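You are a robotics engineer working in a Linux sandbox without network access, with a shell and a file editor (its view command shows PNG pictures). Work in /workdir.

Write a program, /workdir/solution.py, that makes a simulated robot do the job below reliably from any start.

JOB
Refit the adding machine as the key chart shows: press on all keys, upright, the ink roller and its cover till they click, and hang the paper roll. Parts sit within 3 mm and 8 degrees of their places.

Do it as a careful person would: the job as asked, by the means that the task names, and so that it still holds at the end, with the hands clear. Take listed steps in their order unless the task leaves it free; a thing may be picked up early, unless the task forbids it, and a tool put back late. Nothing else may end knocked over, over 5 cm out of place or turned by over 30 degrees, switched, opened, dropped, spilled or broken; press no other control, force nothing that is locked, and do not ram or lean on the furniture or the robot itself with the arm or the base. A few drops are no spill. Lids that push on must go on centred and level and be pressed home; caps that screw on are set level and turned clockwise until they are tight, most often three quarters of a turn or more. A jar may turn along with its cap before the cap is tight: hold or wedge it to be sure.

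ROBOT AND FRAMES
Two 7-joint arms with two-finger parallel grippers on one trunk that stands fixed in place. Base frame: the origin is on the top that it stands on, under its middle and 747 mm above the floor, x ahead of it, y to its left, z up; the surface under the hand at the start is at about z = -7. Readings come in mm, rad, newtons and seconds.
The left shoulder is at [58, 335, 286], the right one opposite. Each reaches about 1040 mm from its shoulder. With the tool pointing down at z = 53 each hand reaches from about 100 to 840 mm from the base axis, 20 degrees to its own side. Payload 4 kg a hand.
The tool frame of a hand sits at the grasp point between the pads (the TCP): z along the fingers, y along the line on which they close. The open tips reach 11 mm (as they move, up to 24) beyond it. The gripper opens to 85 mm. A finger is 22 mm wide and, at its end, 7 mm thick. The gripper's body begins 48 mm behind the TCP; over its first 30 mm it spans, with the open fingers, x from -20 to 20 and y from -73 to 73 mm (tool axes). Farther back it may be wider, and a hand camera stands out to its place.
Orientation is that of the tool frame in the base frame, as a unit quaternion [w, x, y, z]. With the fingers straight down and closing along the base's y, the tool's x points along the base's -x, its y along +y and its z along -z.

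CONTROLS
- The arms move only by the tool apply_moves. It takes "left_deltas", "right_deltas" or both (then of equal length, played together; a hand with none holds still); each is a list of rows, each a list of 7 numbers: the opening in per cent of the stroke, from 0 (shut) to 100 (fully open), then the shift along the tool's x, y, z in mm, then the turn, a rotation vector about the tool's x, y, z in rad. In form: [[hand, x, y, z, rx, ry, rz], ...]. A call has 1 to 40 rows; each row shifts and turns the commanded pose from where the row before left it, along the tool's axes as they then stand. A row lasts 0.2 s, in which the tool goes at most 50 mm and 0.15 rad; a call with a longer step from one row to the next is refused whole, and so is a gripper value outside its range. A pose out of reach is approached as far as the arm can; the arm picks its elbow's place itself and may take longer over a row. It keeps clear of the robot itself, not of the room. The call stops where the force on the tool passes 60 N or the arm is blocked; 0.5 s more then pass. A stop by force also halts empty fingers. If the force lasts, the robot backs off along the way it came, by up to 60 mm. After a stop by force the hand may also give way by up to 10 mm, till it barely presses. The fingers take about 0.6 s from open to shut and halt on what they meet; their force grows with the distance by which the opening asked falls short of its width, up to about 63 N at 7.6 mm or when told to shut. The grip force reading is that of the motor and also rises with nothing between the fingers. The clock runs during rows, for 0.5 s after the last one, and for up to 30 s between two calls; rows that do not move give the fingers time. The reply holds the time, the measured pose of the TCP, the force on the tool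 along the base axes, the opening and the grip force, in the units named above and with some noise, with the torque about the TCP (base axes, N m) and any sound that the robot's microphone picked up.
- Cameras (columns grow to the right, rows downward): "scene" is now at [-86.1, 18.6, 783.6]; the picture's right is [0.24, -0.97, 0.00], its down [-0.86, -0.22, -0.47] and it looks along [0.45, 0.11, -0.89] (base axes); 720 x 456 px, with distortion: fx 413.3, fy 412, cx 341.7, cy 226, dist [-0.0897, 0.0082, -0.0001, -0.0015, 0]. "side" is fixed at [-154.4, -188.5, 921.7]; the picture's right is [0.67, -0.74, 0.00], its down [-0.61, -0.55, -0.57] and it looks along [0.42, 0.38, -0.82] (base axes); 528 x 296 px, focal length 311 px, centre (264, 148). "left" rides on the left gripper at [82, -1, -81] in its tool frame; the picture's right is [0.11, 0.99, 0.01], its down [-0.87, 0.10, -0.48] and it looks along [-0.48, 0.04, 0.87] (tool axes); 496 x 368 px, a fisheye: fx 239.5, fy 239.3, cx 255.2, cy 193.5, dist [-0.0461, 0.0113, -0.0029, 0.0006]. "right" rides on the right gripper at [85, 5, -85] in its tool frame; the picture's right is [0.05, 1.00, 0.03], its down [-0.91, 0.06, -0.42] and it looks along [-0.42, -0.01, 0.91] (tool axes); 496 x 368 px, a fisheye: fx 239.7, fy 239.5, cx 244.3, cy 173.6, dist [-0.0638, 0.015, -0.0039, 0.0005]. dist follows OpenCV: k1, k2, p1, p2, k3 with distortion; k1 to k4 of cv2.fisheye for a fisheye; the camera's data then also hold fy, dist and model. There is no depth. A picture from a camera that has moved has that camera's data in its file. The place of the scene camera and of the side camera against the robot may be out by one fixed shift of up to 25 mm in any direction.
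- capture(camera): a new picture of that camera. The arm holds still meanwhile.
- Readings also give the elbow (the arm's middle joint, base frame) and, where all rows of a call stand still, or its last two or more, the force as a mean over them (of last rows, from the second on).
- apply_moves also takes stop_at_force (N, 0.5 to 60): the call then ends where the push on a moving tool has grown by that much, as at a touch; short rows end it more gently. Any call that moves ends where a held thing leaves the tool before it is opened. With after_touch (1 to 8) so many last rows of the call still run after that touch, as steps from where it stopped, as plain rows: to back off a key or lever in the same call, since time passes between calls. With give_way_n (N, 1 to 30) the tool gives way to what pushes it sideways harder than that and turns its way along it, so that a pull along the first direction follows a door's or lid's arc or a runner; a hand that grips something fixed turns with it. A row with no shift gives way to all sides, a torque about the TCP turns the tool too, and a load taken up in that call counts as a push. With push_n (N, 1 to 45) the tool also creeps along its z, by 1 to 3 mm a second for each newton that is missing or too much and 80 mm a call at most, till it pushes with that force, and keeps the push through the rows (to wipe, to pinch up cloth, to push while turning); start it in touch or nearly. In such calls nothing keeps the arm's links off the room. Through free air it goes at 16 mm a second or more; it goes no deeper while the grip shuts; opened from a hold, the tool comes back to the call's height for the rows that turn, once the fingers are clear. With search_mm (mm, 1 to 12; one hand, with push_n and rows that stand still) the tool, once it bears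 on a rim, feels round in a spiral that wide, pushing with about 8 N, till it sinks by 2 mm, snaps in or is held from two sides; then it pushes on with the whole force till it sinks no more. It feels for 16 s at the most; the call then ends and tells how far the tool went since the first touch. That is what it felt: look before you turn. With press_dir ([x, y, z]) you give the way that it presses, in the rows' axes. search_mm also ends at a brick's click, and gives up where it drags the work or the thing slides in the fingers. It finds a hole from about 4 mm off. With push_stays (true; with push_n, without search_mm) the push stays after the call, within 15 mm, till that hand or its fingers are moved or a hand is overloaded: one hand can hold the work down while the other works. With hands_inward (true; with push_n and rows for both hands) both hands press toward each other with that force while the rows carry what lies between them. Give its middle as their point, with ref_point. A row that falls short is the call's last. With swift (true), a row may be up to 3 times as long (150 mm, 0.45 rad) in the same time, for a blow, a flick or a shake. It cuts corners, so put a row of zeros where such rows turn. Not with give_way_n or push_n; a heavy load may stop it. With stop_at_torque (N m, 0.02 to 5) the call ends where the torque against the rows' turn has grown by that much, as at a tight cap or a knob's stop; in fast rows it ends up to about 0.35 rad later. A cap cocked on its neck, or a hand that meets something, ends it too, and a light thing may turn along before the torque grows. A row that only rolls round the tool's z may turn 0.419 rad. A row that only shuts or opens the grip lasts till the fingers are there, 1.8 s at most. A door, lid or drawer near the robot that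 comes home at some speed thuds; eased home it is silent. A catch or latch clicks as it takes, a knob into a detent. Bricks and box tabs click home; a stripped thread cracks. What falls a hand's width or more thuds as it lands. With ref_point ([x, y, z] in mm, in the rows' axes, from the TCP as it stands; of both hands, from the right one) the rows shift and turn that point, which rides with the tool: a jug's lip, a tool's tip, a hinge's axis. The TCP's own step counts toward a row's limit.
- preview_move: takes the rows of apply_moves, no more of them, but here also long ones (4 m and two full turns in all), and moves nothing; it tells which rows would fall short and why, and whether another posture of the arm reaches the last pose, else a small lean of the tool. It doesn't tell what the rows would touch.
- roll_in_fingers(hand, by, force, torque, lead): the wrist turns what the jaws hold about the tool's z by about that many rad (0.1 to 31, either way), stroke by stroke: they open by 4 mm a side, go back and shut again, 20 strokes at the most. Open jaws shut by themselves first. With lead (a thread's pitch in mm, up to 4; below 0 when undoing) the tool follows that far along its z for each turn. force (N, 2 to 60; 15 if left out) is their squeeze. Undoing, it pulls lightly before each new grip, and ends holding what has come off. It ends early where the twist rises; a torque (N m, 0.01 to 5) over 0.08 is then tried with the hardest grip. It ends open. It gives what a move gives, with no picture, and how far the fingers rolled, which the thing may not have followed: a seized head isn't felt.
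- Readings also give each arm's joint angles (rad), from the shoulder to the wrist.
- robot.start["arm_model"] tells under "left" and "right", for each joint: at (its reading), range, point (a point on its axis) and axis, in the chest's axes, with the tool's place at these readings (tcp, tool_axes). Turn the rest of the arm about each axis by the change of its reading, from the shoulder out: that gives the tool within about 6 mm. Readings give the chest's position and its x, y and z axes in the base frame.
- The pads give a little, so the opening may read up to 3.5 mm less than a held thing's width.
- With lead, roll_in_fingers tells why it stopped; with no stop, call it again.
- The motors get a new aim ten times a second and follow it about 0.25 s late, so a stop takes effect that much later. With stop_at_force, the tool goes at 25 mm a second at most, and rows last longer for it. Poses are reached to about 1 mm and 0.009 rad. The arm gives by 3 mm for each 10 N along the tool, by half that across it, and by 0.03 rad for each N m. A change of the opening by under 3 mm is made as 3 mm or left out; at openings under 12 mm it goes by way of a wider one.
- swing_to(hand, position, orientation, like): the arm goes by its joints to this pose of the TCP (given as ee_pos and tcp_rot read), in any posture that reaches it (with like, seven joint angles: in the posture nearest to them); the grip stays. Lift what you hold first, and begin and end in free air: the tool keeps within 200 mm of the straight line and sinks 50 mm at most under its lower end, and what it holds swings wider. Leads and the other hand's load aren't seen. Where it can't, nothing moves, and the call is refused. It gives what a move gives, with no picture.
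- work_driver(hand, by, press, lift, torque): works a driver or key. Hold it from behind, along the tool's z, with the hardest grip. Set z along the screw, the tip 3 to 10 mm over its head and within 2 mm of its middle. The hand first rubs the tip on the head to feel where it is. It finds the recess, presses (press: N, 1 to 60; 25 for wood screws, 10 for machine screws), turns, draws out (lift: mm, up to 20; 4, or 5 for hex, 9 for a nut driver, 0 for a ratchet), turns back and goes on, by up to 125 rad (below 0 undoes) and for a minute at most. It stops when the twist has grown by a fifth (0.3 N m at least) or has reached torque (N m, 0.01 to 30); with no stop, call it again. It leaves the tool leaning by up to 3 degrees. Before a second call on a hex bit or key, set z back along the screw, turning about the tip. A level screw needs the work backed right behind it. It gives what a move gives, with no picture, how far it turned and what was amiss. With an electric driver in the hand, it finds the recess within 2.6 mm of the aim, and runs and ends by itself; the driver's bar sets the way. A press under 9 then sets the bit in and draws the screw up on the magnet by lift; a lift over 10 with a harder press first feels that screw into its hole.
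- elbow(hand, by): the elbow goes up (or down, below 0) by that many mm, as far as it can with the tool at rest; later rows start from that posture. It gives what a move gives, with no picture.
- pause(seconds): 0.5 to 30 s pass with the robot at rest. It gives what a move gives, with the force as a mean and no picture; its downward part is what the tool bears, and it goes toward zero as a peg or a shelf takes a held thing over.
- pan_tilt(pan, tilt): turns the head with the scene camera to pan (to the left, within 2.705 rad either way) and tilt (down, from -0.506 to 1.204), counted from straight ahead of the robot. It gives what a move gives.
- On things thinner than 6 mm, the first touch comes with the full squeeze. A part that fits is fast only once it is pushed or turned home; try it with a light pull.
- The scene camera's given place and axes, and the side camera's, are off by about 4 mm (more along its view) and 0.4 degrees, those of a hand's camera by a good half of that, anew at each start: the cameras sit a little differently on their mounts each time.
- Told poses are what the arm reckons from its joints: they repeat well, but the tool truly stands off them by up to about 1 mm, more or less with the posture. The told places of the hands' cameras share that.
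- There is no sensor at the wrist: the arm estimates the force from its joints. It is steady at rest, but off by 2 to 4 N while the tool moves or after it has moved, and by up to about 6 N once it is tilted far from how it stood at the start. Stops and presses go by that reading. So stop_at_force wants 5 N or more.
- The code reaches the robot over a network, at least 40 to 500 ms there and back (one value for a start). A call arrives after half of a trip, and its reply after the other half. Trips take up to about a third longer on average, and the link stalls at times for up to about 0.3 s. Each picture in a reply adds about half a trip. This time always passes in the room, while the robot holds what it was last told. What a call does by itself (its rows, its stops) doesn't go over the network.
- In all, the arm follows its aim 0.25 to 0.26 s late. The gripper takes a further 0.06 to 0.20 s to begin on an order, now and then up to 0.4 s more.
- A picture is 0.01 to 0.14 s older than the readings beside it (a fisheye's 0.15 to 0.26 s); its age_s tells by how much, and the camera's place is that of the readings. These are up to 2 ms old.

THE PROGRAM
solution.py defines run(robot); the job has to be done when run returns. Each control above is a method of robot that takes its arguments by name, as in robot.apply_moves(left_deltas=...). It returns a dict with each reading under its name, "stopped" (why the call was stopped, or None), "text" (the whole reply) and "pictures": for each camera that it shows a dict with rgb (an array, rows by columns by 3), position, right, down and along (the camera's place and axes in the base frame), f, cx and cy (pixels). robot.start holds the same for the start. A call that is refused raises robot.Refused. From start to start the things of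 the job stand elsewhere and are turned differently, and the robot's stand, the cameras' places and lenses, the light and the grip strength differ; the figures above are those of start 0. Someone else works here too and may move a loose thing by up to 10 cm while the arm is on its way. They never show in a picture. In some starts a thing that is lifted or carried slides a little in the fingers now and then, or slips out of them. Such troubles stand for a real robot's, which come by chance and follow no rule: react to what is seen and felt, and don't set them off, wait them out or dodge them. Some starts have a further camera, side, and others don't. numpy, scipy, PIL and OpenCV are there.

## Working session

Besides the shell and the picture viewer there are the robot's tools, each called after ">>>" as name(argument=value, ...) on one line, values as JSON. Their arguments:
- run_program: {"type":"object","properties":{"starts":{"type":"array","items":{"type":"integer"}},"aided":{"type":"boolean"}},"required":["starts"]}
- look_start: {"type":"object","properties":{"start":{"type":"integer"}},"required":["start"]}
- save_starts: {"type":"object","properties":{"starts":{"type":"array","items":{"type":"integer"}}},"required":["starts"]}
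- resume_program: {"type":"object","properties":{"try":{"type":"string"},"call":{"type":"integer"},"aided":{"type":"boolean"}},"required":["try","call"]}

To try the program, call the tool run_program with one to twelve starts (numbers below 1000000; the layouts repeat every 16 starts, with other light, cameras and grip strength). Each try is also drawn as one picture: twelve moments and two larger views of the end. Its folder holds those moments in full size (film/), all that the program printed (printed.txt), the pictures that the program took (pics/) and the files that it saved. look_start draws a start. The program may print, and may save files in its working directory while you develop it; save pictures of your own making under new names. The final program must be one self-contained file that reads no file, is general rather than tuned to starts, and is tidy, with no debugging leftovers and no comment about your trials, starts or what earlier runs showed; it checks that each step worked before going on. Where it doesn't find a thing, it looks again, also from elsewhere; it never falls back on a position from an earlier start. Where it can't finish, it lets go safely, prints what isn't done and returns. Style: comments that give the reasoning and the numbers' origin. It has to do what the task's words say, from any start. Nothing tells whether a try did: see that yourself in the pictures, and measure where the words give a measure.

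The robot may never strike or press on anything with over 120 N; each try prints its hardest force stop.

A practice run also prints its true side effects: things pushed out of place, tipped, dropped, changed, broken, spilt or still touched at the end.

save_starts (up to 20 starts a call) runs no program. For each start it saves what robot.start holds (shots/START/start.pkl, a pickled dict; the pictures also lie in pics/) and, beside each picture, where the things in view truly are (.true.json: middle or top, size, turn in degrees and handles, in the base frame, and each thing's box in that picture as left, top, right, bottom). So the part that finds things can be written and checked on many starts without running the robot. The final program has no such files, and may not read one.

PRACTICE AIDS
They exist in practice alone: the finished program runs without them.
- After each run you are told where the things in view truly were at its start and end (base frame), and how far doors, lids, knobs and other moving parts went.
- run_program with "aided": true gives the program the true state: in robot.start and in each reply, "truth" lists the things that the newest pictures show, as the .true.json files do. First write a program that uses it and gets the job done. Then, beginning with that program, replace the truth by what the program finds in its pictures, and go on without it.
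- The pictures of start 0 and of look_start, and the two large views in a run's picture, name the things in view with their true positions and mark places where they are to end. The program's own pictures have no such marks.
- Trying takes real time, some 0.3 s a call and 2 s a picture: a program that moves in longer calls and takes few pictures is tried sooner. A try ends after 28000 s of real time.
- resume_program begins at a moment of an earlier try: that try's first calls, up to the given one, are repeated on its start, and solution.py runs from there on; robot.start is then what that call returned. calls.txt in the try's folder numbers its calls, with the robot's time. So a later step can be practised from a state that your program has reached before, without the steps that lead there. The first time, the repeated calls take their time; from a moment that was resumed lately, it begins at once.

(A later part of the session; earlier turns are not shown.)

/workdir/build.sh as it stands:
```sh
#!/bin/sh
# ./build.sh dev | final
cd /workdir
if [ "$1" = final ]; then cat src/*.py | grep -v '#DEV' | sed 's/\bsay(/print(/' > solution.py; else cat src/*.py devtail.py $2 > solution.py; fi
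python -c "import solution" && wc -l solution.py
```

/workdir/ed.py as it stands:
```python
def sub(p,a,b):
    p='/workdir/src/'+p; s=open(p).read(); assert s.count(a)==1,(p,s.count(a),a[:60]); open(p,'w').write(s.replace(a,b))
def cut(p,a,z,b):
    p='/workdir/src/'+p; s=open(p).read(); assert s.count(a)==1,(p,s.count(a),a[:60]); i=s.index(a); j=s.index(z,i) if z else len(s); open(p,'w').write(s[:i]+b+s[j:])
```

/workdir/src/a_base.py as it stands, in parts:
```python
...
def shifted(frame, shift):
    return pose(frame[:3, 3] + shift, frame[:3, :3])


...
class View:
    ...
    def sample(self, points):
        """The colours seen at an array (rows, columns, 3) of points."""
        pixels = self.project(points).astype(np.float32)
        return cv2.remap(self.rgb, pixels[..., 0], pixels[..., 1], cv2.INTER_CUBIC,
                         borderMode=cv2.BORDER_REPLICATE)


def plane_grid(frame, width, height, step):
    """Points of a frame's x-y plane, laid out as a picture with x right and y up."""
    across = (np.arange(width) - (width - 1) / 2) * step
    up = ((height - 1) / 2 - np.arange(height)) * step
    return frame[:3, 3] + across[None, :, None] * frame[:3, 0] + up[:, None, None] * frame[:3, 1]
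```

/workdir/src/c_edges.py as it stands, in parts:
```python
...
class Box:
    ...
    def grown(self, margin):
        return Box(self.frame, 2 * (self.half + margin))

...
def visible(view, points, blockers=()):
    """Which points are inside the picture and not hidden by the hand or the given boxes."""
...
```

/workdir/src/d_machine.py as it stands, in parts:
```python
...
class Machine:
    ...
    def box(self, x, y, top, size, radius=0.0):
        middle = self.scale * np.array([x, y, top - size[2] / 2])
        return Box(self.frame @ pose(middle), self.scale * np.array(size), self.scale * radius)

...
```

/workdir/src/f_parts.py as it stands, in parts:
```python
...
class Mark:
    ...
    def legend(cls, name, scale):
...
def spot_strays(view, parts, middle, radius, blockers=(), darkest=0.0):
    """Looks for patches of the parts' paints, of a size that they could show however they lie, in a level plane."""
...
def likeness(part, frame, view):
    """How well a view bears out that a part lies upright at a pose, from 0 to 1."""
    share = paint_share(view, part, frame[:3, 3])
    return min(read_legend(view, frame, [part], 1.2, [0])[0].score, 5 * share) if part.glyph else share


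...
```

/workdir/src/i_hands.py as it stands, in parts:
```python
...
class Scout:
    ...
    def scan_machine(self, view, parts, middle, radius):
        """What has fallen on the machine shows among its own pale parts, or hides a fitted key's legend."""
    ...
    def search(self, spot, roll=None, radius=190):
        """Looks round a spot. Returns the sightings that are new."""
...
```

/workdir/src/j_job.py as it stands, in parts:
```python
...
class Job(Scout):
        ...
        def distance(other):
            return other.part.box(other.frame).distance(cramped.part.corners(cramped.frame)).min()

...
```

```bash
cd /workdir && cat t61.py; cat e26.py | head -80; cat x_corner.py
```

```text
from dev import *
from t45 import setarm
for a in sys.argv[1:]:
    run,ns=a.split(':')
    for n in map(int,ns.split(',')):
        V,D=runviews(run); v=V[n]; job=Job(FakeRobot()); job.machine=Machine(v.mframe,v.mscale); job.parts=catalogue(v.mscale)
        job.machine.fitted={job.parts[k]:f for k,f in v.fitted.items() if k!='cover'}; job.desk=Desk(job.machine,Chart(*D['chart']),job.arms); job.desk.cells=D['cells'].copy()
        job.lifted={job.parts['cover']}
        F=job.scan(v,job.machine.frame[:3,3],190)
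        print(run,n,'cover' in v.fitted,[(s.part.name,round(float(s.score),2),*place(inverse(v.mframe),s.spot).round().astype(int).tolist()) for s in F if s.spot[2]>30])
from ed import *
sub('d_machine.py','''    "forks": (160.2, 82.0, (72.0, 28.0, 37.0), 0.0),
''','')
cut('d_machine.py','    def forks(self):','    def part_boxes','''    def forks(self):
        return [self.box(x, 156.0, 82.0, (7.0, 36.0, 37.0)) for x in (-33.0, 33.0)]

''')
sub('h_desk.py','''        boxes = (*self.solids(), self.machine.shape("forks"), *self.walls, *boxes)
        distances = [box.distance(points) for box in boxes]
''','''        distances = [box.distance(points) for box in (*self.solids(), *self.walls, *boxes)]
''')
sub('h_desk.py','np.clip(np.ceil(box.half / 2), 2, 6)','np.clip(np.ceil(box.half / 2), 2, [6, 10, 6])')
sub('j_job.py','''        for name, margin in (("deck", 10), ("forks", 35)):
            clear = np.minimum(clear, self.machine.shape(name).distance(spots) - margin)
''','''        for box, margin in zip((self.machine.shape("deck"), *self.machine.forks()), (10, 45, 45)):
            clear = np.minimum(clear, box.distance(spots) - margin)
''')
sub('i_hands.py','''            sight = unit(place(tool, arm.mount[:3, 3]) - spot)
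            if (sight[2] > 0.5 and (flank is None or sight @ flank > 0.65)
                    and all(norm(sight - unit(view.eye - spot)) > 0.28 for view in apart)):
                options.append((0.3 * abs(angle - roll) + 4 * abs(lean) + extra / 50, tool))
''','''            eye = place(tool, arm.mount[:3, 3])
            sight = unit(eye - spot)
            if (sight[2] > 0.5 and (flank is None or sight @ flank > 0.65)
                    and all(norm(sight - unit(view.eye - spot)) > 0.28 for view in apart)):
                hidden = any(box.hides(eye, spot) for box in screens)
                options.append((0.3 * abs(angle - roll) + 4 * abs(lean) + extra / 50 + 3 * hidden, tool))
''')
sub('i_hands.py','''        dipped = FINGERS_DOWN if''','''        screens = [box.grown(5) for box in desk.solids() if apart and 9 < box.distance(spot) < 100]
        dipped = FINGERS_DOWN if''')
cut('i_hands.py','''        # What has fallen on the machine''','''        return distinct(found)''','''        fallen = [part for part in parts if part in self.lifted]
        if fallen and machine.shape("deck").distance(middle) < radius + 25:
            found += self.scan_machine(view, fallen, middle, radius)
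''')
sub('i_hands.py','''    def search(self, spot''','''    def scan_machine(self, view, parts, middle, radius):
        """What has fallen on the machine shows among its own pale parts, or hides a fitted key's legend."""
        machine, half = self.machine, max(part.size.min() for part in parts) / 2
        top = machine.box(0, 17, 38.5 + half, (155, 229, 0))
        pale = [part.box(machine.frame @ seat).grown(1.5) for part, seat in machine.fitted.items()
                if not part.glyph or likeness(part, machine.frame @ seat, view) > 0.6]
        grid = plane_grid(top.frame, 15, 21, 10 * machine.scale)
        body = np.percentile([0, *view.sample(grid)[visible(view, grid)].mean(-1)], 40)
        # The cover has the body's hue, but is half as bright again.
        strays = spot_strays(view, parts, [*middle[:2], top.frame[2, 3]], radius, pale, 1.27 * body)
        return [seen for seen in strays if top.distance(seen.spot) < 1.2 * half]

    def search(self, spot''')
sub('i_hands.py','''        on_machine = machine.shape("deck").distance(seen.spot - 25 * Z) < 8 and seen.spot[2] > desk.level + 35
''','''        on_machine = self.is_on_machine(seen)
''')
sub('i_hands.py','''    def scan(self, view''','''    def is_on_machine(self, seen):
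        return seen.spot[2] > self.desk.level + 35 and self.machine.shape("deck").distance(seen.spot - 35 * Z) < 30

    def scan(self, view''')
sub('j_job.py','if seen.spot[2] > self.desk.level + 35 and arm.feel','if self.is_on_machine(seen) and arm.feel')
sub('j_job.py','''        if seen.spot[2] < self.desk.level + 35:
''','''        if not self.is_on_machine(seen):
''')
sub('j_job.py','and seen.spot[2] < self.desk.level + 35\n','and not self.is_on_machine(seen)\n')
sub('i_hands.py','''        if not near:
            raise Missing(f"the {sighting.part.name} is not where it was seen")
        seen = max(near, key=lambda other: other.score - norm(other.spot - sighting.spot) / 50)
''','''        # From close by, a part's paint may run into that of a neighbour.
        if not near and (sighting.score < 0.6 or paint_share(top, sighting.part, sighting.spot) < 0.8):
            raise Missing(f"the {sighting.part.name} is not where it was seen")
        seen = max(near, default=sighting, key=lambda other: other.score - norm(other.spot - sighting.spot) / 50)
''')


_rng=np.random.default_rng(); _done=set(); _bring=Job.bring; _work=Job.work; _want=[]
def bring(self):
    arm,hold=self.arm,self.load; part=hold.part
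    if part not in _done:
        _done.add(part)
        for _ in range(50):
            goal=self.machine.frame@self.best_seat(arm,hold)[1]@hold.tool
            goal=pose(place(self.machine.frame,[_rng.uniform(-1,1)*(55 if part.glyph else 115),_rng.uniform(140 if part.glyph else 90,190),CRUISE]),turn(Z*_rng.uniform(-.8,.8))@goal[:3,:3])
            if self.room(arm,goal,60)>0: break
        self.travel(goal); o=arm.opening; arm.grip(hold.width+8)
        log('DROP',part.name,arm.tool[:3,3],place(inverse(self.machine.frame),arm.tool[:3,3])); arm.grip(o)
        raise Setback('dropped')
    return _bring(self)
def work(self):
    for name in ('clear','equals','cover','paper roll'):
        _want[:]=[self.parts[name]]; self.failures.clear(); t=_S['clock']
        Job.due=lambda s:[p for p in _want if p not in s.machine.fitted and _S['clock']<t+800] or ([] if _S['clock']<t+800 else (_ for _ in ()).throw(KeyError()))
        try: _work(self)
        except KeyError:
            if self.is_holding(): self.leave()
        log('RESULT',name,self.parts[name] in self.machine.fitted,_S['clock']-t)
Job.bring=bring; Job.work=work
```

```bash
cd /workdir && cat > e27.py <<'EOF'
from ed import *
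cut('i_hands.py','    def scan_machine(self','    def search(self, spot','''    def scan_machine(self, view, parts, middle, radius):
        """What has fallen on the machine shows among its own pale parts, or hides a fitted key's legend."""
        machine = self.machine
        top = machine.box(0, 17, 46, (155, 229, 0))     # a plane through the middle of a key that lies on the stems
        pale = [part.box(machine.frame @ seat).grown(1.5) for part, seat in machine.fitted.items()
                if not part.glyph or likeness(part, machine.frame @ seat, view) > 0.6]
        grid = plane_grid(top.frame, 15, 21, 10 * machine.scale)
        body = np.percentile([0, *view.sample(grid)[visible(view, grid)].mean(-1)], 40)
        # The cover has the body's hue, but is half as bright again.
        strays = spot_strays(view, parts, [*middle[:2], top.frame[2, 3]], radius, pale, 1.27 * body)
        for seen in strays:     # a thicker part has its middle higher up on the same line of sight
            sight = view.eye - seen.spot
            seen.frame = shifted(seen.frame, sight / sight[2] * (seen.part.size.min() - 15) / 2)
        return [seen for seen in strays if top.distance(seen.spot) < 0.6 * seen.part.size.min()]

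''')
EOF
python e27.py && ./build.sh dev x_corner.py && python t61.py 019_start144:235 018_start124:275; ls runs | tail -30; grep -n "DROP" runs/021_*/log.txt | head -40
```

```text
2526 solution.py
019_start144 235 False []
018_start124 275 True [('cover', 0.5, 5, 83, 48)]
019_start144
019_start145
019_start146
019_start147
019_start148
019_start150
019_start152
019_start153
019_start154
019_start155
019_start156
019_start158
020_start160
020_start161
020_start162
020_start163
020_start164
020_start165
020_start166
020_start167
020_start168
020_start169
020_start170
020_start171
021_start172
021_start173
021_start174
021_start175
021_start176
021_start178
runs/021_start172/log.txt:12:237 c137 p32 DROP clear [200.3 153.1 133.9] [ 29.19 164.06 140.15]
runs/021_start172/log.txt:34:342 c212 p42 DROP equals [183.3 141.4 134. ] [  9.62 174.49 139.86]
runs/021_start173/log.txt:12:223 c136 p32 DROP clear [455.5  26.2 134.8] [ 33.08 162.44 140.88]
runs/021_start173/log.txt:70:846 c515 p150 DROP equals [463.2  38.2 134.4] [ 20.22 168.96 139.91]
runs/021_start173/log.txt:207:2137 c1252 p279 DROP paper roll [452.9  18.8 134.6] [ 40.63 160.69 139.99]
runs/021_start174/log.txt:18:279 c155 p36 DROP clear [478.2  48.5 136.2] [-19.37 180.62 139.47]
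runs/021_start174/log.txt:89:936 c507 p96 DROP equals [441.2  29.  137. ] [  8.02 147.61 140.02]
runs/021_start174/log.txt:227:2480 c1327 p299 DROP paper roll [405.7 115.9 136.5] [-71.99  97.85 139.34]
runs/021_start175/log.txt:11:224 c132 p32 DROP clear [470.4  13.5 135.7] [ 39.81 160.9  140.51]
runs/021_start175/log.txt:45:502 c302 p56 DROP equals [465.    5.8 135.2] [ 47.58 156.57 139.6 ]
runs/021_start175/log.txt:158:1491 c859 p158 DROP paper roll [412.9  13.1 135.7] [ 47.47 104.02 140.11]
runs/021_start176/log.txt:17:294 c161 p36 DROP clear [396.7  25.6 133.2] [ 12.17 169.78 140.25]
runs/021_start176/log.txt:72:820 c439 p78 DROP equals [372.2  -8.6 132.3] [ 52.73 180.93 139.43]
runs/021_start176/log.txt:203:2124 c1107 p200 DROP paper roll [392.1  64.9 133.5] [ -7.7  136.23 140.5 ]
runs/021_start178/log.txt:62:586 c350 p66 DROP equals [490.3 107.1 134.5] [ -9.57 160.49 139.94]
runs/021_start178/log.txt:211:2075 c1143 p258 DROP paper roll [486.3 134.4 134.8] [-36.76 156.   140.03]
```

>>> run_program(starts=[179,180,181,182,183,184], aided=true)

```text
start 179: the program ran to its end; ended at 1546 s after 923 calls; force stops 0; side effects: none; picture: runs/022_start179/film.png
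truly, at the start (base frame, mm): adding machine middle [336.0, 84.0, 39.0], turned -117.0 degrees; paper roll middle [346.0, -245.0, 29.0], turned 77.0 degrees; seven keycap middle [358.0, 385.0, 12.0], turned 98.0 degrees; eight keycap middle [205.0, 403.0, 4.0], turned 95.0 degrees; nine keycap middle [223.0, 332.0, 4.0], turned -130.0 degrees; divide keycap middle [446.0, 223.0, 12.0], turned -177.0 degrees; clear keycap middle [250.0, 415.0, 4.0], turned -107.0 degrees; four keycap middle [305.0, 357.0, 12.0], turned -94.0 degrees; five keycap middle [127.0, -276.0, 10.0], turned 53.0 degrees; six keycap middle [190.0, 251.0, 4.0], turned -10.0 degrees; times keycap middle [296.0, 330.0, 12.0], turned 6.0 degrees; minus keycap middle [118.0, -229.0, 4.0], turned -102.0 degrees; one keycap middle [272.0, 261.0, 12.0], turned 151.0 degrees; two keycap middle [118.0, -188.0, 4.0], turned -93.0 degrees; three keycap middle [514.0, 390.0, 12.0], turned -127.0 degrees; plus keycap middle [469.0, 357.0, 12.0], turned 164.0 degrees
truly, at the end (base frame, mm): adding machine middle [331.0, 82.0, 39.0], turned -118.0 degrees; paper roll middle [442.0, 22.0, 69.0], turned -118.0 degrees; seven keycap middle [358.0, 385.0, 12.0], turned 98.0 degrees; eight keycap middle [205.0, 403.0, 4.0], turned 95.0 degrees; nine keycap middle [223.0, 332.0, 4.0], turned -130.0 degrees; divide keycap middle [446.0, 223.0, 12.0], turned -177.0 degrees; clear keycap middle [271.0, 55.0, 37.0], turned -119.0 degrees; four keycap middle [305.0, 357.0, 12.0], turned -94.0 degrees; five keycap middle [127.0, -276.0, 10.0], turned 53.0 degrees; six keycap middle [190.0, 251.0, 4.0], turned -10.0 degrees; times keycap middle [296.0, 330.0, 12.0], turned 6.0 degrees; minus keycap middle [118.0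, -229.0, 4.0], turned -102.0 degrees; one keycap middle [272.0, 261.0, 12.0], turned 151.0 degrees; two keycap middle [118.0, -188.0, 4.0], turned -93.0 degrees; three keycap middle [514.0, 390.0, 12.0], turned -127.0 degrees; plus keycap middle [469.0, 357.0, 12.0], turned 164.0 degrees
Not fitted: 0, 1, 2, 3, 4, 5, 6, 7, 8, 9, point, plus, minus, times, divide, ink roller.

start 180: the program ran to its end; ended at 1880 s after 984 calls; force stops 0; side effects: none; picture: runs/022_start180/film.png
truly, at the start (base frame, mm): adding machine middle [315.0, 102.0, 42.0], turned -74.0 degrees; paper roll middle [411.0, -204.0, 32.0], turned 85.0 degrees; seven keycap middle [216.0, 477.0, 15.0], turned -172.0 degrees; eight keycap middle [141.0, 310.0, 7.0], turned -150.0 degrees; nine keycap middle [165.0, 423.0, 7.0], turned -146.0 degrees; divide keycap middle [292.0, 298.0, 15.0], turned 28.0 degrees; clear keycap middle [184.0, 371.0, 7.0], turned -85.0 degrees; four keycap middle [432.0, 394.0, 15.0], turned -50.0 degrees; five keycap middle [170.0, -323.0, 7.0], turned -169.0 degrees; six keycap middle [262.0, 430.0, 15.0], turned -139.0 degrees; times keycap middle [284.0, -234.0, 16.0], turned 59.0 degrees; minus keycap middle [180.0, -213.0, 7.0], turned 150.0 degrees; one keycap middle [314.0, 441.0, 15.0], turned -120.0 degrees; two keycap middle [240.0, 293.0, 15.0], turned -138.0 degrees; three keycap middle [419.0, 327.0, 15.0], turned -100.0 degrees; plus keycap middle [355.0, 307.0, 15.0], turned -97.0 degrees
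truly, at the end (base frame, mm): adding machine middle [310.0, 95.0, 42.0], turned -77.0 degrees; paper roll middle [433.0, 122.0, 72.0], turned -77.0 degrees; seven keycap middle [216.0, 477.0, 15.0], turned -172.0 degrees; eight keycap middle [141.0, 310.0, 7.0], turned -150.0 degrees; nine keycap middle [165.0, 423.0, 7.0], turned -146.0 degrees; divide keycap middle [291.0, 300.0, 15.0], turned 29.0 degrees; clear keycap middle [283.0, 36.0, 40.0], turned -78.0 degrees; four keycap middle [432.0, 394.0, 15.0], turned -50.0 degrees; five keycap middle [170.0, -323.0, 7.0], turned -169.0 degrees; six keycap middle [262.0, 430.0, 15.0], turned -139.0 degrees; times keycap middle [284.0, -234.0, 16.0], turned 59.0 degrees; minus keycap middle [180.0, -213.0, 7.0], turned 150.0 degrees; one keycap middle [314.0, 441.0, 15.0], turned -120.0 degrees; two keycap middle [240.0, 293.0, 15.0], turned -138.0 degrees; three keycap middle [419.0, 327.0, 15.0], turned -100.0 degrees; plus keycap middle [355.0, 307.0, 15.0], turned -97.0 degrees
Not fitted: 0, 1, 2, 3, 4, 5, 6, 7, 8, 9, point, plus, minus, times, divide, ink roller.

start 181: the program ran to its end; ended at 844 s after 490 calls; force stops 0; side effects: none; picture: runs/022_start181/film.png
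truly, at the start (base frame, mm): adding machine middle [311.0, 122.0, 39.0], turned -89.0 degrees; paper roll middle [412.0, -205.0, 30.0], turned -90.0 degrees; seven keycap middle [287.0, 388.0, 13.0], turned 176.0 degrees; eight keycap middle [105.0, 398.0, 5.0], turned 167.0 degrees; nine keycap middle [284.0, 437.0, 13.0], turned -139.0 degrees; divide keycap middle [286.0, -227.0, 13.0], turned -83.0 degrees; clear keycap middle [418.0, 427.0, 13.0], turned -19.0 degrees; four keycap middle [204.0, 456.0, 13.0], turned 141.0 degrees; five keycap middle [229.0, 373.0, 13.0], turned -67.0 degrees; six keycap middle [117.0, 273.0, 5.0], turned 2.0 degrees; times keycap middle [332.0, 423.0, 13.0], turned 93.0 degrees; minus keycap middle [289.0, 336.0, 13.0], turned 8.0 degrees; one keycap middle [234.0, 425.0, 13.0], turned -126.0 degrees; two keycap middle [151.0, -251.0, 5.0], turned -2.0 degrees; three keycap middle [249.0, -263.0, 13.0], turned 83.0 degrees; plus keycap middle [214.0, -159.0, 13.0], turned 66.0 degrees
truly, at the end (base frame, mm): adding machine middle [301.0, 123.0, 39.0], turned -88.0 degrees; paper roll middle [412.0, -205.0, 30.0], turned -90.0 degrees; seven keycap middle [287.0, 388.0, 13.0], turned 176.0 degrees; nine keycap middle [284.0, 437.0, 13.0], turned -139.0 degrees; divide keycap middle [286.0, -227.0, 13.0], turned -83.0 degrees; clear keycap middle [263.0, 70.0, 38.0], turned -88.0 degrees; four keycap middle [204.0, 456.0, 13.0], turned 141.0 degrees; five keycap middle [229.0, 373.0, 13.0], turned -67.0 degrees; six keycap middle [117.0, 273.0, 5.0], turned 2.0 degrees; times keycap middle [332.0, 423.0, 13.0], turned 93.0 degrees; minus keycap middle [289.0, 336.0, 13.0], turned 8.0 degrees; one keycap middle [234.0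, 425.0, 13.0], turned -126.0 degrees; two keycap middle [151.0, -251.0, 5.0], turned -2.0 degrees; three keycap middle [249.0, -263.0, 13.0], turned 83.0 degrees; plus keycap middle [214.0, -159.0, 13.0], turned 66.0 degrees; equals keycap middle [286.0, -62.0, 5.0], turned -58.0 degrees
Stopped: the equals could not be set down.
Not fitted: 0, 1, 2, 3, 4, 5, 6, 7, 8, 9, point, plus, minus, times, divide, equals, ink roller, cover, paper roll.

start 182: the program ran to its end; ended at 1484 s after 700 calls; force stops 0; side effects: none; picture: runs/022_start182/film.png
truly, at the start (base frame, mm): adding machine middle [332.0, 93.0, 34.0], turned -91.0 degrees; paper roll middle [430.0, -182.0, 24.0], turned 85.0 degrees; seven keycap middle [406.0, 267.0, 1.0], turned -178.0 degrees; eight keycap middle [158.0, 322.0, 1.0], turned 149.0 degrees; nine keycap middle [201.0, 291.0, 1.0], turned 149.0 degrees; divide keycap middle [195.0, 410.0, 1.0], turned 127.0 degrees; clear keycap middle [239.0, 266.0, 4.0], turned 93.0 degrees; four keycap middle [184.0, 366.0, 1.0], turned -88.0 degrees; five keycap middle [169.0, -184.0, 1.0], turned -143.0 degrees; six keycap middle [336.0, -159.0, 9.0], turned 148.0 degrees; times keycap middle [268.0, -294.0, 9.0], turned -128.0 degrees; minus keycap middle [337.0, 381.0, 9.0], turned -69.0 degrees; one keycap middle [164.0, 274.0, 1.0], turned 94.0 degrees; two keycap middle [310.0, 416.0, 9.0], turned -140.0 degrees; three keycap middle [445.0, 384.0, 9.0], turned -144.0 degrees; plus keycap middle [361.0, -232.0, 9.0], turned -20.0 degrees
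truly, at the end (base frame, mm): adding machine middle [332.0, 93.0, 34.0], turned -91.0 degrees; paper roll middle [451.0, 91.0, 62.0], turned 89.0 degrees; seven keycap middle [406.0, 267.0, 1.0], turned -178.0 degrees; eight keycap middle [158.0, 322.0, 1.0], turned 149.0 degrees; nine keycap middle [201.0, 291.0, 1.0], turned 149.0 degrees; divide keycap middle [195.0, 410.0, 1.0], turned 127.0 degrees; clear keycap middle [294.0, 45.0, 32.0], turned -91.0 degrees; four keycap middle [184.0, 366.0, 1.0], turned -88.0 degrees; five keycap middle [169.0, -184.0, 1.0], turned -143.0 degrees; six keycap middle [336.0, -159.0, 9.0], turned 148.0 degrees; times keycap middle [268.0, -294.0, 9.0], turned -128.0 degrees; minus keycap middle [337.0, 381.0, 9.0], turned -69.0 degrees; one keycap middle [164.0, 274.0, 1.0], turned 94.0 degrees; two keycap middle [310.0, 416.0, 9.0], turned -140.0 degrees; three keycap middle [444.0, 384.0, 9.0], turned -144.0 degrees; plus keycap middle [361.0, -232.0, 9.0], turned -20.0 degrees
Not fitted: 0, 1, 2, 3, 4, 5, 6, 7, 8, 9, point, plus, minus, times, divide, ink roller.

start 183: the program ran to its end; ended at 2442 s after 1230 calls; force stops 0; side effects: none; picture: runs/022_start183/film.png
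truly, at the start (base frame, mm): adding machine middle [337.0, 155.0, 33.0], turned -96.0 degrees; paper roll middle [425.0, -193.0, 24.0], turned 91.0 degrees; seven keycap middle [291.0, 363.0, 7.0], turned -50.0 degrees; eight keycap middle [403.0, 308.0, 7.0], turned -107.0 degrees; nine keycap middle [215.0, 280.0, -1.0], turned -31.0 degrees; divide keycap middle [312.0, 306.0, 7.0], turned 13.0 degrees; clear keycap middle [140.0, 376.0, -1.0], turned 131.0 degrees; four keycap middle [165.0, 286.0, -1.0], turned 133.0 degrees; five keycap middle [190.0, -197.0, -1.0], turned 27.0 degrees; six keycap middle [322.0, 416.0, 7.0], turned 57.0 degrees; times keycap middle [192.0, 345.0, -1.0], turned -64.0 degrees; minus keycap middle [238.0, -260.0, 7.0], turned -29.0 degrees; one keycap middle [238.0, 406.0, 7.0], turned -35.0 degrees; two keycap middle [181.0, -255.0, -1.0], turned 71.0 degrees; three keycap middle [323.0, 495.0, -1.0], turned -125.0 degrees; plus keycap middle [314.0, -314.0, 7.0], turned 168.0 degrees
truly, at the end (base frame, mm): adding machine middle [332.0, 161.0, 33.0], turned -93.0 degrees; paper roll middle [203.0, -62.0, 15.0], turned 87.0 degrees; seven keycap middle [291.0, 363.0, 7.0], turned -50.0 degrees; eight keycap middle [403.0, 308.0, 7.0], turned -107.0 degrees; nine keycap middle [215.0, 280.0, -1.0], turned -31.0 degrees; divide keycap middle [312.0, 306.0, 7.0], turned 13.0 degrees; clear keycap middle [289.0, 112.0, 32.0], turned -94.0 degrees; four keycap middle [165.0, 286.0, -1.0], turned 133.0 degrees; five keycap middle [190.0, -197.0, -1.0], turned 27.0 degrees; six keycap middle [322.0, 416.0, 7.0], turned 57.0 degrees; times keycap middle [192.0, 345.0, -1.0], turned -64.0 degrees; minus keycap middle [238.0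, -260.0, 7.0], turned -29.0 degrees; one keycap middle [238.0, 406.0, 7.0], turned -35.0 degrees; two keycap middle [181.0, -255.0, -1.0], turned 71.0 degrees; three keycap middle [323.0, 495.0, -1.0], turned -125.0 degrees; plus keycap middle [314.0, -314.0, 7.0], turned 168.0 degrees
Not fitted: 0, 1, 2, 3, 4, 5, 6, 7, 8, 9, point, plus, minus, times, divide, ink roller, cover, paper roll.

start 184: the program ran to its end; ended at 1870 s after 1064 calls; force stops 0; side effects: none; picture: runs/022_start184/film.png
truly, at the start (base frame, mm): adding machine middle [332.0, 45.0, 41.0], turned -112.0 degrees; paper roll middle [362.0, -332.0, 31.0], turned 77.0 degrees; seven keycap middle [172.0, -281.0, 14.0], turned 157.0 degrees; eight keycap middle [165.0, -358.0, 14.0], turned 14.0 degrees; nine keycap middle [383.0, 342.0, 14.0], turned -139.0 degrees; divide keycap middle [185.0, 223.0, 6.0], turned 43.0 degrees; clear keycap middle [235.0, 404.0, 6.0], turned 87.0 degrees; four keycap middle [421.0, 201.0, 14.0], turned -81.0 degrees; five keycap middle [342.0, 372.0, 14.0], turned -30.0 degrees; six keycap middle [371.0, 245.0, 14.0], turned 59.0 degrees; times keycap middle [265.0, 290.0, 6.0], turned 50.0 degrees; minus keycap middle [327.0, 328.0, 14.0], turned -144.0 degrees; one keycap middle [194.0, 269.0, 6.0], turned 135.0 degrees; two keycap middle [125.0, -246.0, 6.0], turned -137.0 degrees; three keycap middle [446.0, 351.0, 14.0], turned -52.0 degrees; plus keycap middle [488.0, 246.0, 14.0], turned -138.0 degrees
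truly, at the end (base frame, mm): adding machine middle [332.0, 45.0, 41.0], turned -112.0 degrees; paper roll middle [452.0, -3.0, 72.0], turned -112.0 degrees; seven keycap middle [172.0, -281.0, 14.0], turned 157.0 degrees; eight keycap middle [165.0, -358.0, 14.0], turned 14.0 degrees; nine keycap middle [383.0, 342.0, 14.0], turned -139.0 degrees; divide keycap middle [185.0, 223.0, 6.0], turned 43.0 degrees; clear keycap middle [275.0, 11.0, 40.0], turned -112.0 degrees; four keycap middle [421.0, 201.0, 14.0], turned -81.0 degrees; five keycap middle [342.0, 372.0, 14.0], turned -30.0 degrees; six keycap middle [371.0, 245.0, 14.0], turned 59.0 degrees; times keycap middle [265.0, 290.0, 6.0], turned 50.0 degrees; minus keycap middle [327.0, 328.0, 14.0], turned -144.0 degrees; one keycap middle [194.0, 269.0, 6.0], turned 135.0 degrees; two keycap middle [125.0, -246.0, 6.0], turned -137.0 degrees; three keycap middle [446.0, 351.0, 14.0], turned -52.0 degrees; plus keycap middle [488.0, 246.0, 14.0], turned -138.0 degrees
Not fitted: 0, 1, 2, 3, 4, 5, 6, 7, 8, 9, point, plus, minus, times, divide, equals, ink roller.
```

```bash
cd /workdir; grep -h RESULT runs/022_*/log.txt | cut -c1-80; for s in 181; do echo == $s; grep -n -E "DROP|SETBACK|RESULT|seen |grasp|set down|drag|Trace|Error" runs/022_start$s/log.txt | cut -c1-170 | tail -40; done
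```

```text
393 c235 p53 RESULT clear True 208.30
759 c447 p92 RESULT equals True 366.40
1377 c822 p158 RESULT cover True 617.70
1539 c920 p175 RESULT paper roll True 162.00
425 c229 p48 RESULT clear True 219.60
925 c488 p86 RESULT equals True 499.70
1688 c880 p154 RESULT cover True 763.30
1870 c980 p171 RESULT paper roll True 181.80
569 c339 p65 RESULT clear True 389.20
899 c418 p82 RESULT clear True 676.80
1038 c487 p92 RESULT equals True 138.40
1237 c585 p109 RESULT cover True 199.30
1477 c698 p130 RESULT paper roll True 240.20
472 c244 p50 RESULT clear True 262.50
723 c374 p74 RESULT equals True 250.30
1608 c812 p180 RESULT cover False 885.40
2422 c1226 p246 RESULT paper roll False 813.80
392 c241 p49 RESULT clear True 212.40
1232 c687 p159 RESULT equals False 840.20
1702 c966 p204 RESULT cover True 470.40
1862 c1061 p221 RESULT paper roll True 159.60
== 181
30:384 c225 p50 grasp 11.58 15.24 24.24 lean 0 [  0.84 425.98  36.79   0.    -0.    -1.7 ]
33:419 c243 p52 set down clear True [ 1.33  0.83 -1.34] [315.   -15.     8.97] 1
36:454 c267 p57 seen clear 0.49 1.00 [315.85 -14.74   8.4 ] -138.12 tilt 90.00
37:454 c267 p57 grasp 8.76 19.30 28.30 lean 0.96 [  0.84 403.14  27.43   0.95  -0.1    1.47]
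40:501 c292 p59 set down clear True [ 0.42  0.3  -1.  ] [315.   -15.     6.94] 0
41:513 c300 p61 seen clear 0.96 0.98 [314.71 -15.16   6.15] 61.87 tilt 0.00
42:513 c300 p61 grasp 0.89 19.30 28.30 lean 0 [  0.89 404.97  32.3    0.     0.    -1.38]
54:569 c339 p65 RESULT clear True 389.20
55:585 c348 p67 seen equals 0.95 0.89 [312.78 296.55  14.35] 83.32 tilt 0.00
56:585 c348 p67 grasp 0.93 19.30 28.30 lean 0 [ -0.13 254.99  40.29   0.    -0.     0.01]
59:611 c363 p68 DROP equals [425.6 161.4 139.3] [-38.12 154.35 140.19]
60:612 c364 p68 SETBACK dropped [425.6 161.4 139.3] 13.60 
65:654 c388 p75 seen equals 0.32 0.35 [447.72 155.94  13.8 ] 102.71 tilt 90.00
66:654 c388 p75 SETBACK the equals did not show clearly [406.3 136.2  98.2] 85.30 
68:668 c397 p78 seen equals 0.85 0.85 [435.12 150.55   6.48] -78.28 tilt 0.00
69:668 c397 p78 grasp 20.46 19.30 41.69 lean 0.45 [ -0.43 419.38  32.85  -0.4    0.21  -2.06]
72:703 c418 p80 set down equals True [ 0.36  0.3  14.86] [347.   -31.     6.73] 0
73:712 c423 p81 set down equals True [ 0.56  0.01 14.86] [315.   -31.     6.73] 0
74:720 c427 p82 set down equals True [ 0.55  0.21 14.46] [283.   -31.     6.73] 0
75:728 c431 p83 set down equals True [-0.14  0.11 14.66] [251.   -31.     6.73] 0
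76:728 c431 p83 SETBACK the equals did not come down on the desk [257.3 -26.   48.8] 19.70 
77:737 c436 p84 set down equals True [-0.04 -0.39 14.56] [219.   -31.     6.73] 0
78:745 c440 p85 set down equals True [ 0.46 -0.49 14.66] [219.   -63.     6.73] 0
79:754 c444 p86 set down equals True [-0.94  0.21 14.56] [347.   -63.     6.73] 0
80:762 c448 p87 set down equals True [ 0.87 -0.11 14.56] [379.   -31.     6.73] 0
81:762 c448 p87 SETBACK2 the equals did not come down on the desk 19.00 
82:771 c453 p88 set down equals True [ 0.87 -0.11 14.46] [411.   -31.     6.73] 0
83:779 c457 p89 set down equals True [ 0.27  0.49 14.46] [379.   -63.     6.73] 0
84:787 c461 p90 set down equals True [ 0.86  0.6  14.26] [411.   -63.     6.73] 0
85:795 c465 p91 set down equals True [ 0.07  0.19 14.16] [315.   -63.     6.73] 0
86:795 c465 p91 SETBACK2 the equals did not come down on the desk 19.00 
87:806 c470 p92 set down equals True [-0.33 -0.71 14.16] [187.   -79.     6.73] 0
88:815 c475 p93 set down equals True [ 0.27  0.29 14.16] [187.   -47.     6.73] 0
89:823 c479 p94 set down equals True [ 0.87  0.79 14.36] [251.   -63.     6.73] 0
90:830 c483 p95 set down equals True [ 0.15 -0.09 14.36] [283.   -63.     6.73] 0
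91:830 c483 p95 SETBACK2 the equals did not come down on the desk 19.00 
92:830 c483 p95 Traceback (most recent call last):
102:Traceback (most recent call last):
116:    raise Setback(f"the {part.name} could not be set down")
117:<run_path>.Setback: the equals could not be set down
```

```bash
cd /workdir && for s in 183; do echo == $s; grep -n -E "DROP|SETBACK|RESULT|seen |grasp|set down|drag|Trace|Error|new " runs/022_start$s/log.txt | cut -c1-170 | sed -n '/RESULT equals/,$p' | head -90; done
```

```text
== 183
83:723 c374 p74 RESULT equals True 250.30
86:766 c397 p79 seen cover 0.88 0.97 [ 399.39 -329.2    22.56] 96.36 tilt 0.00
87:766 c397 p79 grasp 1.76 49.86 58.86 lean 0 [  0.   339.49  36.12   0.    -0.    -1.46]
90:796 c410 p80 DROP cover [402.9 131.8 131.9] [ 23.96 112.69 139.65]
91:798 c411 p80 SETBACK dropped [402.9 131.7 131.8] 45.40 
92:800 c413 p81   new [('cover', 0.46, 401, 133, 47)]
95:846 c436 p86 seen cover 0.45 1.00 [400.29 124.76  65.97] 81.31 tilt 5.81
96:846 c436 p86 grasp 7.24 49.86 70.00 lean 0 [ -0.54 399.66  79.42   0.02   0.1    2.62]
99:866 c443 p87 SETBACK the hand met something beside the cover [403.1 123.2  89.1] 70.40 
102:896 c460 p92 seen cover 0.47 1.00 [401.51 124.06  65.98] -99.05 tilt 5.69
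103:896 c460 p92 grasp 21.10 49.86 58.86 lean 0 [ -0.54 401.02  79.42   0.02   0.1   -1.18]
106:915 c467 p93 SETBACK the hand met something beside the cover [403.8 122.4  91.9] 59.20 
109:947 c486 p98 seen cover 0.45 1.00 [401.3  124.15  65.99] 81.14 tilt 5.91
110:947 c486 p98 grasp 20.07 49.86 58.86 lean 0 [ -0.54 400.88  79.44   0.02   0.1    1.96]
113:965 c493 p99 SETBACK the hand met something beside the cover [403.9 122.3  91.7] 59.20 
116:994 c510 p104 seen cover 1.00 1.00 [401.35 124.13  66.01] 81.02 tilt 5.62
117:994 c510 p104 grasp 24.80 49.86 58.86 lean 0 [ -0.54 400.82  79.46   0.02   0.1   -1.18]
120:1014 c517 p105 SETBACK the hand met something beside the cover [403.6 121.5  91.8] 59.20 
123:1045 c535 p110 seen cover 0.45 1.00 [401.1  124.28  65.98] -98.82 tilt 5.88
124:1045 c535 p110 grasp 24.70 49.86 58.86 lean 0 [ -0.54 400.62  79.43   0.02   0.1    1.96]
127:1062 c541 p111 SETBACK the hand met something beside the cover [403.1 122.5  92.3] 59.20 
137:1225 c620 p135 seen cover 0.45 1.00 [401.31 124.35  64.99] 81.20 tilt 5.86
138:1225 c620 p135 grasp 7.32 49.86 69.21 lean 0 [ -0.54 400.77  79.59   0.02   0.1    1.51]
141:1257 c634 p136 SETBACK the fingers did not close on the cover [404.7 121.2 103.7] 72.00 
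142:1261 c637 p137   new [('cover', 0.47, 396, 117, 48)]
145:1293 c655 p142 seen cover 0.50 1.00 [401.35 124.06  64.78] -99.53 tilt 5.74
146:1293 c655 p142 grasp 7.27 49.86 70.00 lean 0 [ -0.54 400.9   79.38   0.02   0.1   -1.84]
149:1313 c662 p143 SETBACK the hand met something beside the cover [403.7 121.5  89.2] 70.10 
152:1346 c682 p148 seen cover 0.45 1.00 [401.71 123.55  64.84] 81.00 tilt 5.97
153:1346 c682 p148 grasp 23.67 49.86 58.86 lean 0 [ -0.54 401.56  79.43   0.02   0.1    1.96]
156:1363 c688 p149 SETBACK the hand met something beside the cover [404.9 121.   92.1] 59.20 
159:1396 c708 p154 seen cover 0.50 1.00 [402.02 123.34  64.95] -99.15 tilt 5.60
160:1396 c708 p154 grasp 22.21 49.86 58.86 lean 0.25 [ -0.54 400.47  79.83  -0.21   0.    -1.18]
163:1415 c716 p155 SETBACK the hand met something beside the cover [405.5 127.3  92.3] 59.20 
166:1450 c736 p160 seen cover 0.45 1.00 [401.78 123.63  64.8 ] 81.03 tilt 5.92
167:1450 c736 p160 grasp 24.04 49.86 58.86 lean -0.25 [ -0.54 400.22  79.67  -0.21   0.01   1.96]
170:1467 c742 p161 SETBACK the hand met something beside the cover [405.5 128.3  92.1] 59.20 
178:1608 c812 p180 RESULT cover False 885.40
180:1643 c831 p185 seen paper roll 0.89 1.00 [ 425.18 -193.18   30.84] 91.04 tilt 0.11
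181:1643 c831 p185 grasp 1.85 49.66 58.66 lean 0 [  0.36 390.04  37.68  -0.     0.     1.23]
184:1686 c850 p186 DROP paper roll [463.6 108.4 133.3] [ 45.1  173.79 139.84]
185:1688 c851 p186 SETBACK dropped [463.6 108.4 133.2] 47.40 
186:1690 c853 p187   new [('paper roll', 0.82, 441, -22, 22)]
188:1721 c870 p192 seen paper roll 0.74 1.00 [439.01 -26.74  23.24] 145.90 tilt 0.31
189:1721 c870 p192 grasp 1.73 49.66 58.66 lean 0 [  0.67 485.39  30.08  -0.01  -0.     1.87]
197:1780 c899 p195 SETBACK the paper roll did not go onto its seat [457.9 153.6  92.6] 48.60 
198:1793 c904 p196 set down paper roll True [-0.7  -0.47 -1.15] [363.     1.    18.15] 0
201:1852 c934 p201 seen paper roll 0.86 1.00 [360.34   0.85  22.47] 86.88 tilt 0.07
202:1852 c934 p201 grasp 1.72 49.66 58.66 lean 0 [ -0.83 445.73  29.17   0.     0.     2.35]
210:1905 c960 p204 SETBACK the paper roll did not go onto its seat [460.9 153.2  89.6] 48.60 
211:1918 c966 p205 set down paper roll True [-0.21 -0.14 -1.99] [299.     1.    17.47] 0
213:1963 c992 p210 seen paper roll 0.80 1.00 [298.88   1.25  23.05] 86.55 tilt 0.08
214:1963 c992 p210 grasp 1.76 49.66 58.66 lean 0 [ -0.94 406.5   29.08  -0.    -0.     2.45]
222:2017 c1019 p213 SETBACK the paper roll did not go onto its seat [457.5 152.9  92.2] 48.30 
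223:2034 c1027 p214 set down paper roll True [-0.01 -0.2  -1.46] [235.     1.    17.46] 0
225:2076 c1052 p219 seen paper roll 0.81 1.00 [235.31   0.98  23.06] 85.87 tilt 0.15
226:2076 c1052 p219 grasp 1.80 49.66 58.66 lean 0 [ -1.08 372.92  29.07  -0.    -0.     2.58]
234:2123 c1074 p222 SETBACK the paper roll did not go onto its seat [458.1 152.6  89.3] 48.60 
235:2138 c1080 p223 set down paper roll True [-0.59 -0.01 -1.54] [411.   -15.    17.42] 0
237:2193 c1109 p228 seen paper roll 0.80 1.00 [411.54 -14.61  23.63] 86.74 tilt 0.07
238:2193 c1109 p228 grasp 1.69 49.66 58.66 lean 0 [  0.73 472.28  29.6    0.    -0.    -2.36]
246:2251 c1137 p231 SETBACK the paper roll did not go onto its seat [458.5 154.5  89.2] 48.60 
247:2267 c1145 p232 set down paper roll True [ 0.    0.54 -0.32] [219.   -31.    17.64] 0
249:2311 c1170 p237 seen paper roll 0.81 1.00 [219.05 -30.9   23.52] 87.26 tilt 0.29
250:2311 c1170 p237 grasp 1.97 49.66 58.66 lean 0 [  1.08 338.65  29.72   0.    -0.     0.44]
258:2373 c1200 p240 SETBACK the paper roll did not go onto its seat [458.2 153.4  89.2] 48.30 
259:2388 c1206 p241 set down paper roll True [ 0.8   0.66 -1.73] [203.   -63.    18.07] 0
261:2422 c1226 p246 seen paper roll 0.82 1.00 [203.24 -62.43  23.12] 86.50 tilt 0.14
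262:2422 c1226 p246 RESULT paper roll False 813.80
```

```bash
cd /workdir && for s in 184; do echo == $s; grep -n -E "DROP|SETBACK|RESULT|seen |grasp|set down|drag|Trace|Error|new " runs/022_start$s/log.txt | cut -c1-170 | sed -n '/RESULT clear/,/RESULT equals/p' | head -60; done
```

```text
== 184
39:392 c241 p49 RESULT clear True 212.40
40:409 c250 p51 seen equals 0.88 0.92 [478.31 146.38   6.  ] -97.10 tilt 0.00
41:409 c250 p51 grasp 0.89 20.15 29.15 lean 0 [ -0.41 456.71  32.51   0.     0.     0.29]
44:432 c265 p52 DROP equals [435.6 -16.2 138.8] [ 17.57 159.28 139.43]
45:434 c266 p52 SETBACK dropped [435.6 -16.2 138.8] 13.90 
46:436 c268 p53   new [('equals', 0.86, 463, 3, 11)]
49:478 c293 p59 seen equals 0.77 1.00 [461.54   5.1    5.99] -105.28 tilt 180.00
50:478 c293 p59 SETBACK there is no room yet to grip the equals [490.3 -19.2 110.7] 85.10 
53:531 c319 p65 seen equals 0.77 1.00 [461.62   5.09   6.03] 74.69 tilt 180.00
54:531 c319 p65 SETBACK there is no room yet to grip the equals [491.5 -20.2 109.3] 85.10 
57:585 c346 p71 seen equals 0.77 1.00 [461.49   5.15   5.76] -105.28 tilt 180.00
60:634 c371 p77 seen equals 0.77 1.00 [461.43   5.15   5.79] -105.32 tilt 180.00
61:634 c371 p77 SETBACK there is no room yet to grip the equals [491.8 -19.5 109.8] 85.10 
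64:689 c399 p83 seen equals 0.77 1.00 [461.56   5.17   5.76] 74.76 tilt 180.00
74:859 c488 p109 seen equals 0.80 1.00 [461.46   5.19   5.98] -105.36 tilt 180.00
75:859 c488 p109 SETBACK there is no room yet to grip the equals [491.1 -19.  109.3] 85.10 
78:910 c514 p115 seen equals 0.77 1.00 [461.56   5.14   5.95] -105.26 tilt 180.00
79:910 c514 p115 SETBACK there is no room yet to grip the equals [492.3 -20.  110.8] 85.10 
82:959 c539 p121 seen equals 0.76 1.00 [461.64   5.14   6.23] -105.26 tilt 180.00
85:1006 c564 p127 seen equals 0.76 1.00 [461.58   5.1    5.99] 74.74 tilt 180.00
86:1006 c564 p127 SETBACK there is no room yet to grip the equals [492.4 -18.9 110.9] 85.10 
89:1057 c590 p133 seen equals 0.77 1.00 [461.53   5.09   5.78] -105.18 tilt 180.00
98:1232 c687 p159 seen equals 0.80 1.00 [461.6    5.05   6.03] 74.94 tilt 180.00
99:1232 c687 p159 RESULT equals False 840.20
```

```bash
cd /workdir && cat t33.py; python t33.py 022_start183:81,82,83,84,85,86
```

```text
from dev import *
ims=[]
for a in sys.argv[1:]:
    r,ns=a.split(':'); V,D=runviews(r)
    for n in ns.split(','):
        im=cv2.resize(u8(V[int(n)].rgb,1.15),(372,276),interpolation=cv2.INTER_AREA); cv2.putText(im,r[-3:]+' '+n,(5,20),0,.6,(255,255,0),2); ims.append(im)
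mont(ims,4 if len(ims)>3 else len(ims),'v/m.png')
```

View /workdir/v/m.png

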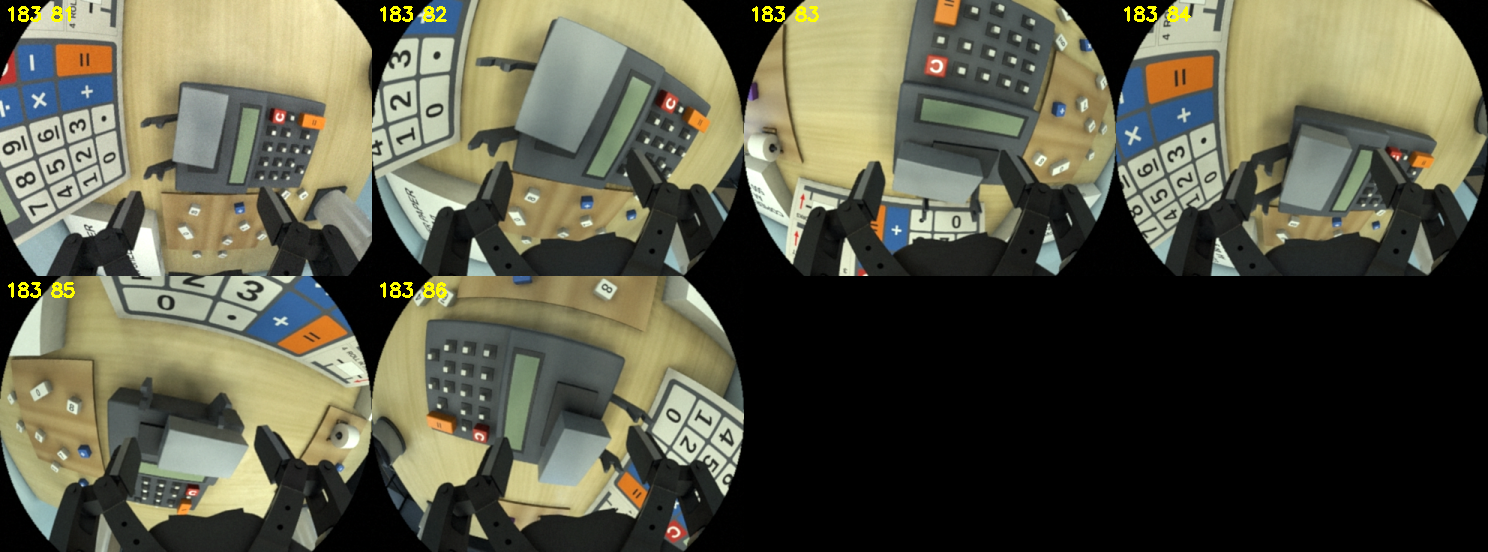

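```bash
cd /workdir && python t33.py 022_start184:53,54,55,56 022_start181:69,70,76,77
```

```text
(no output)
```

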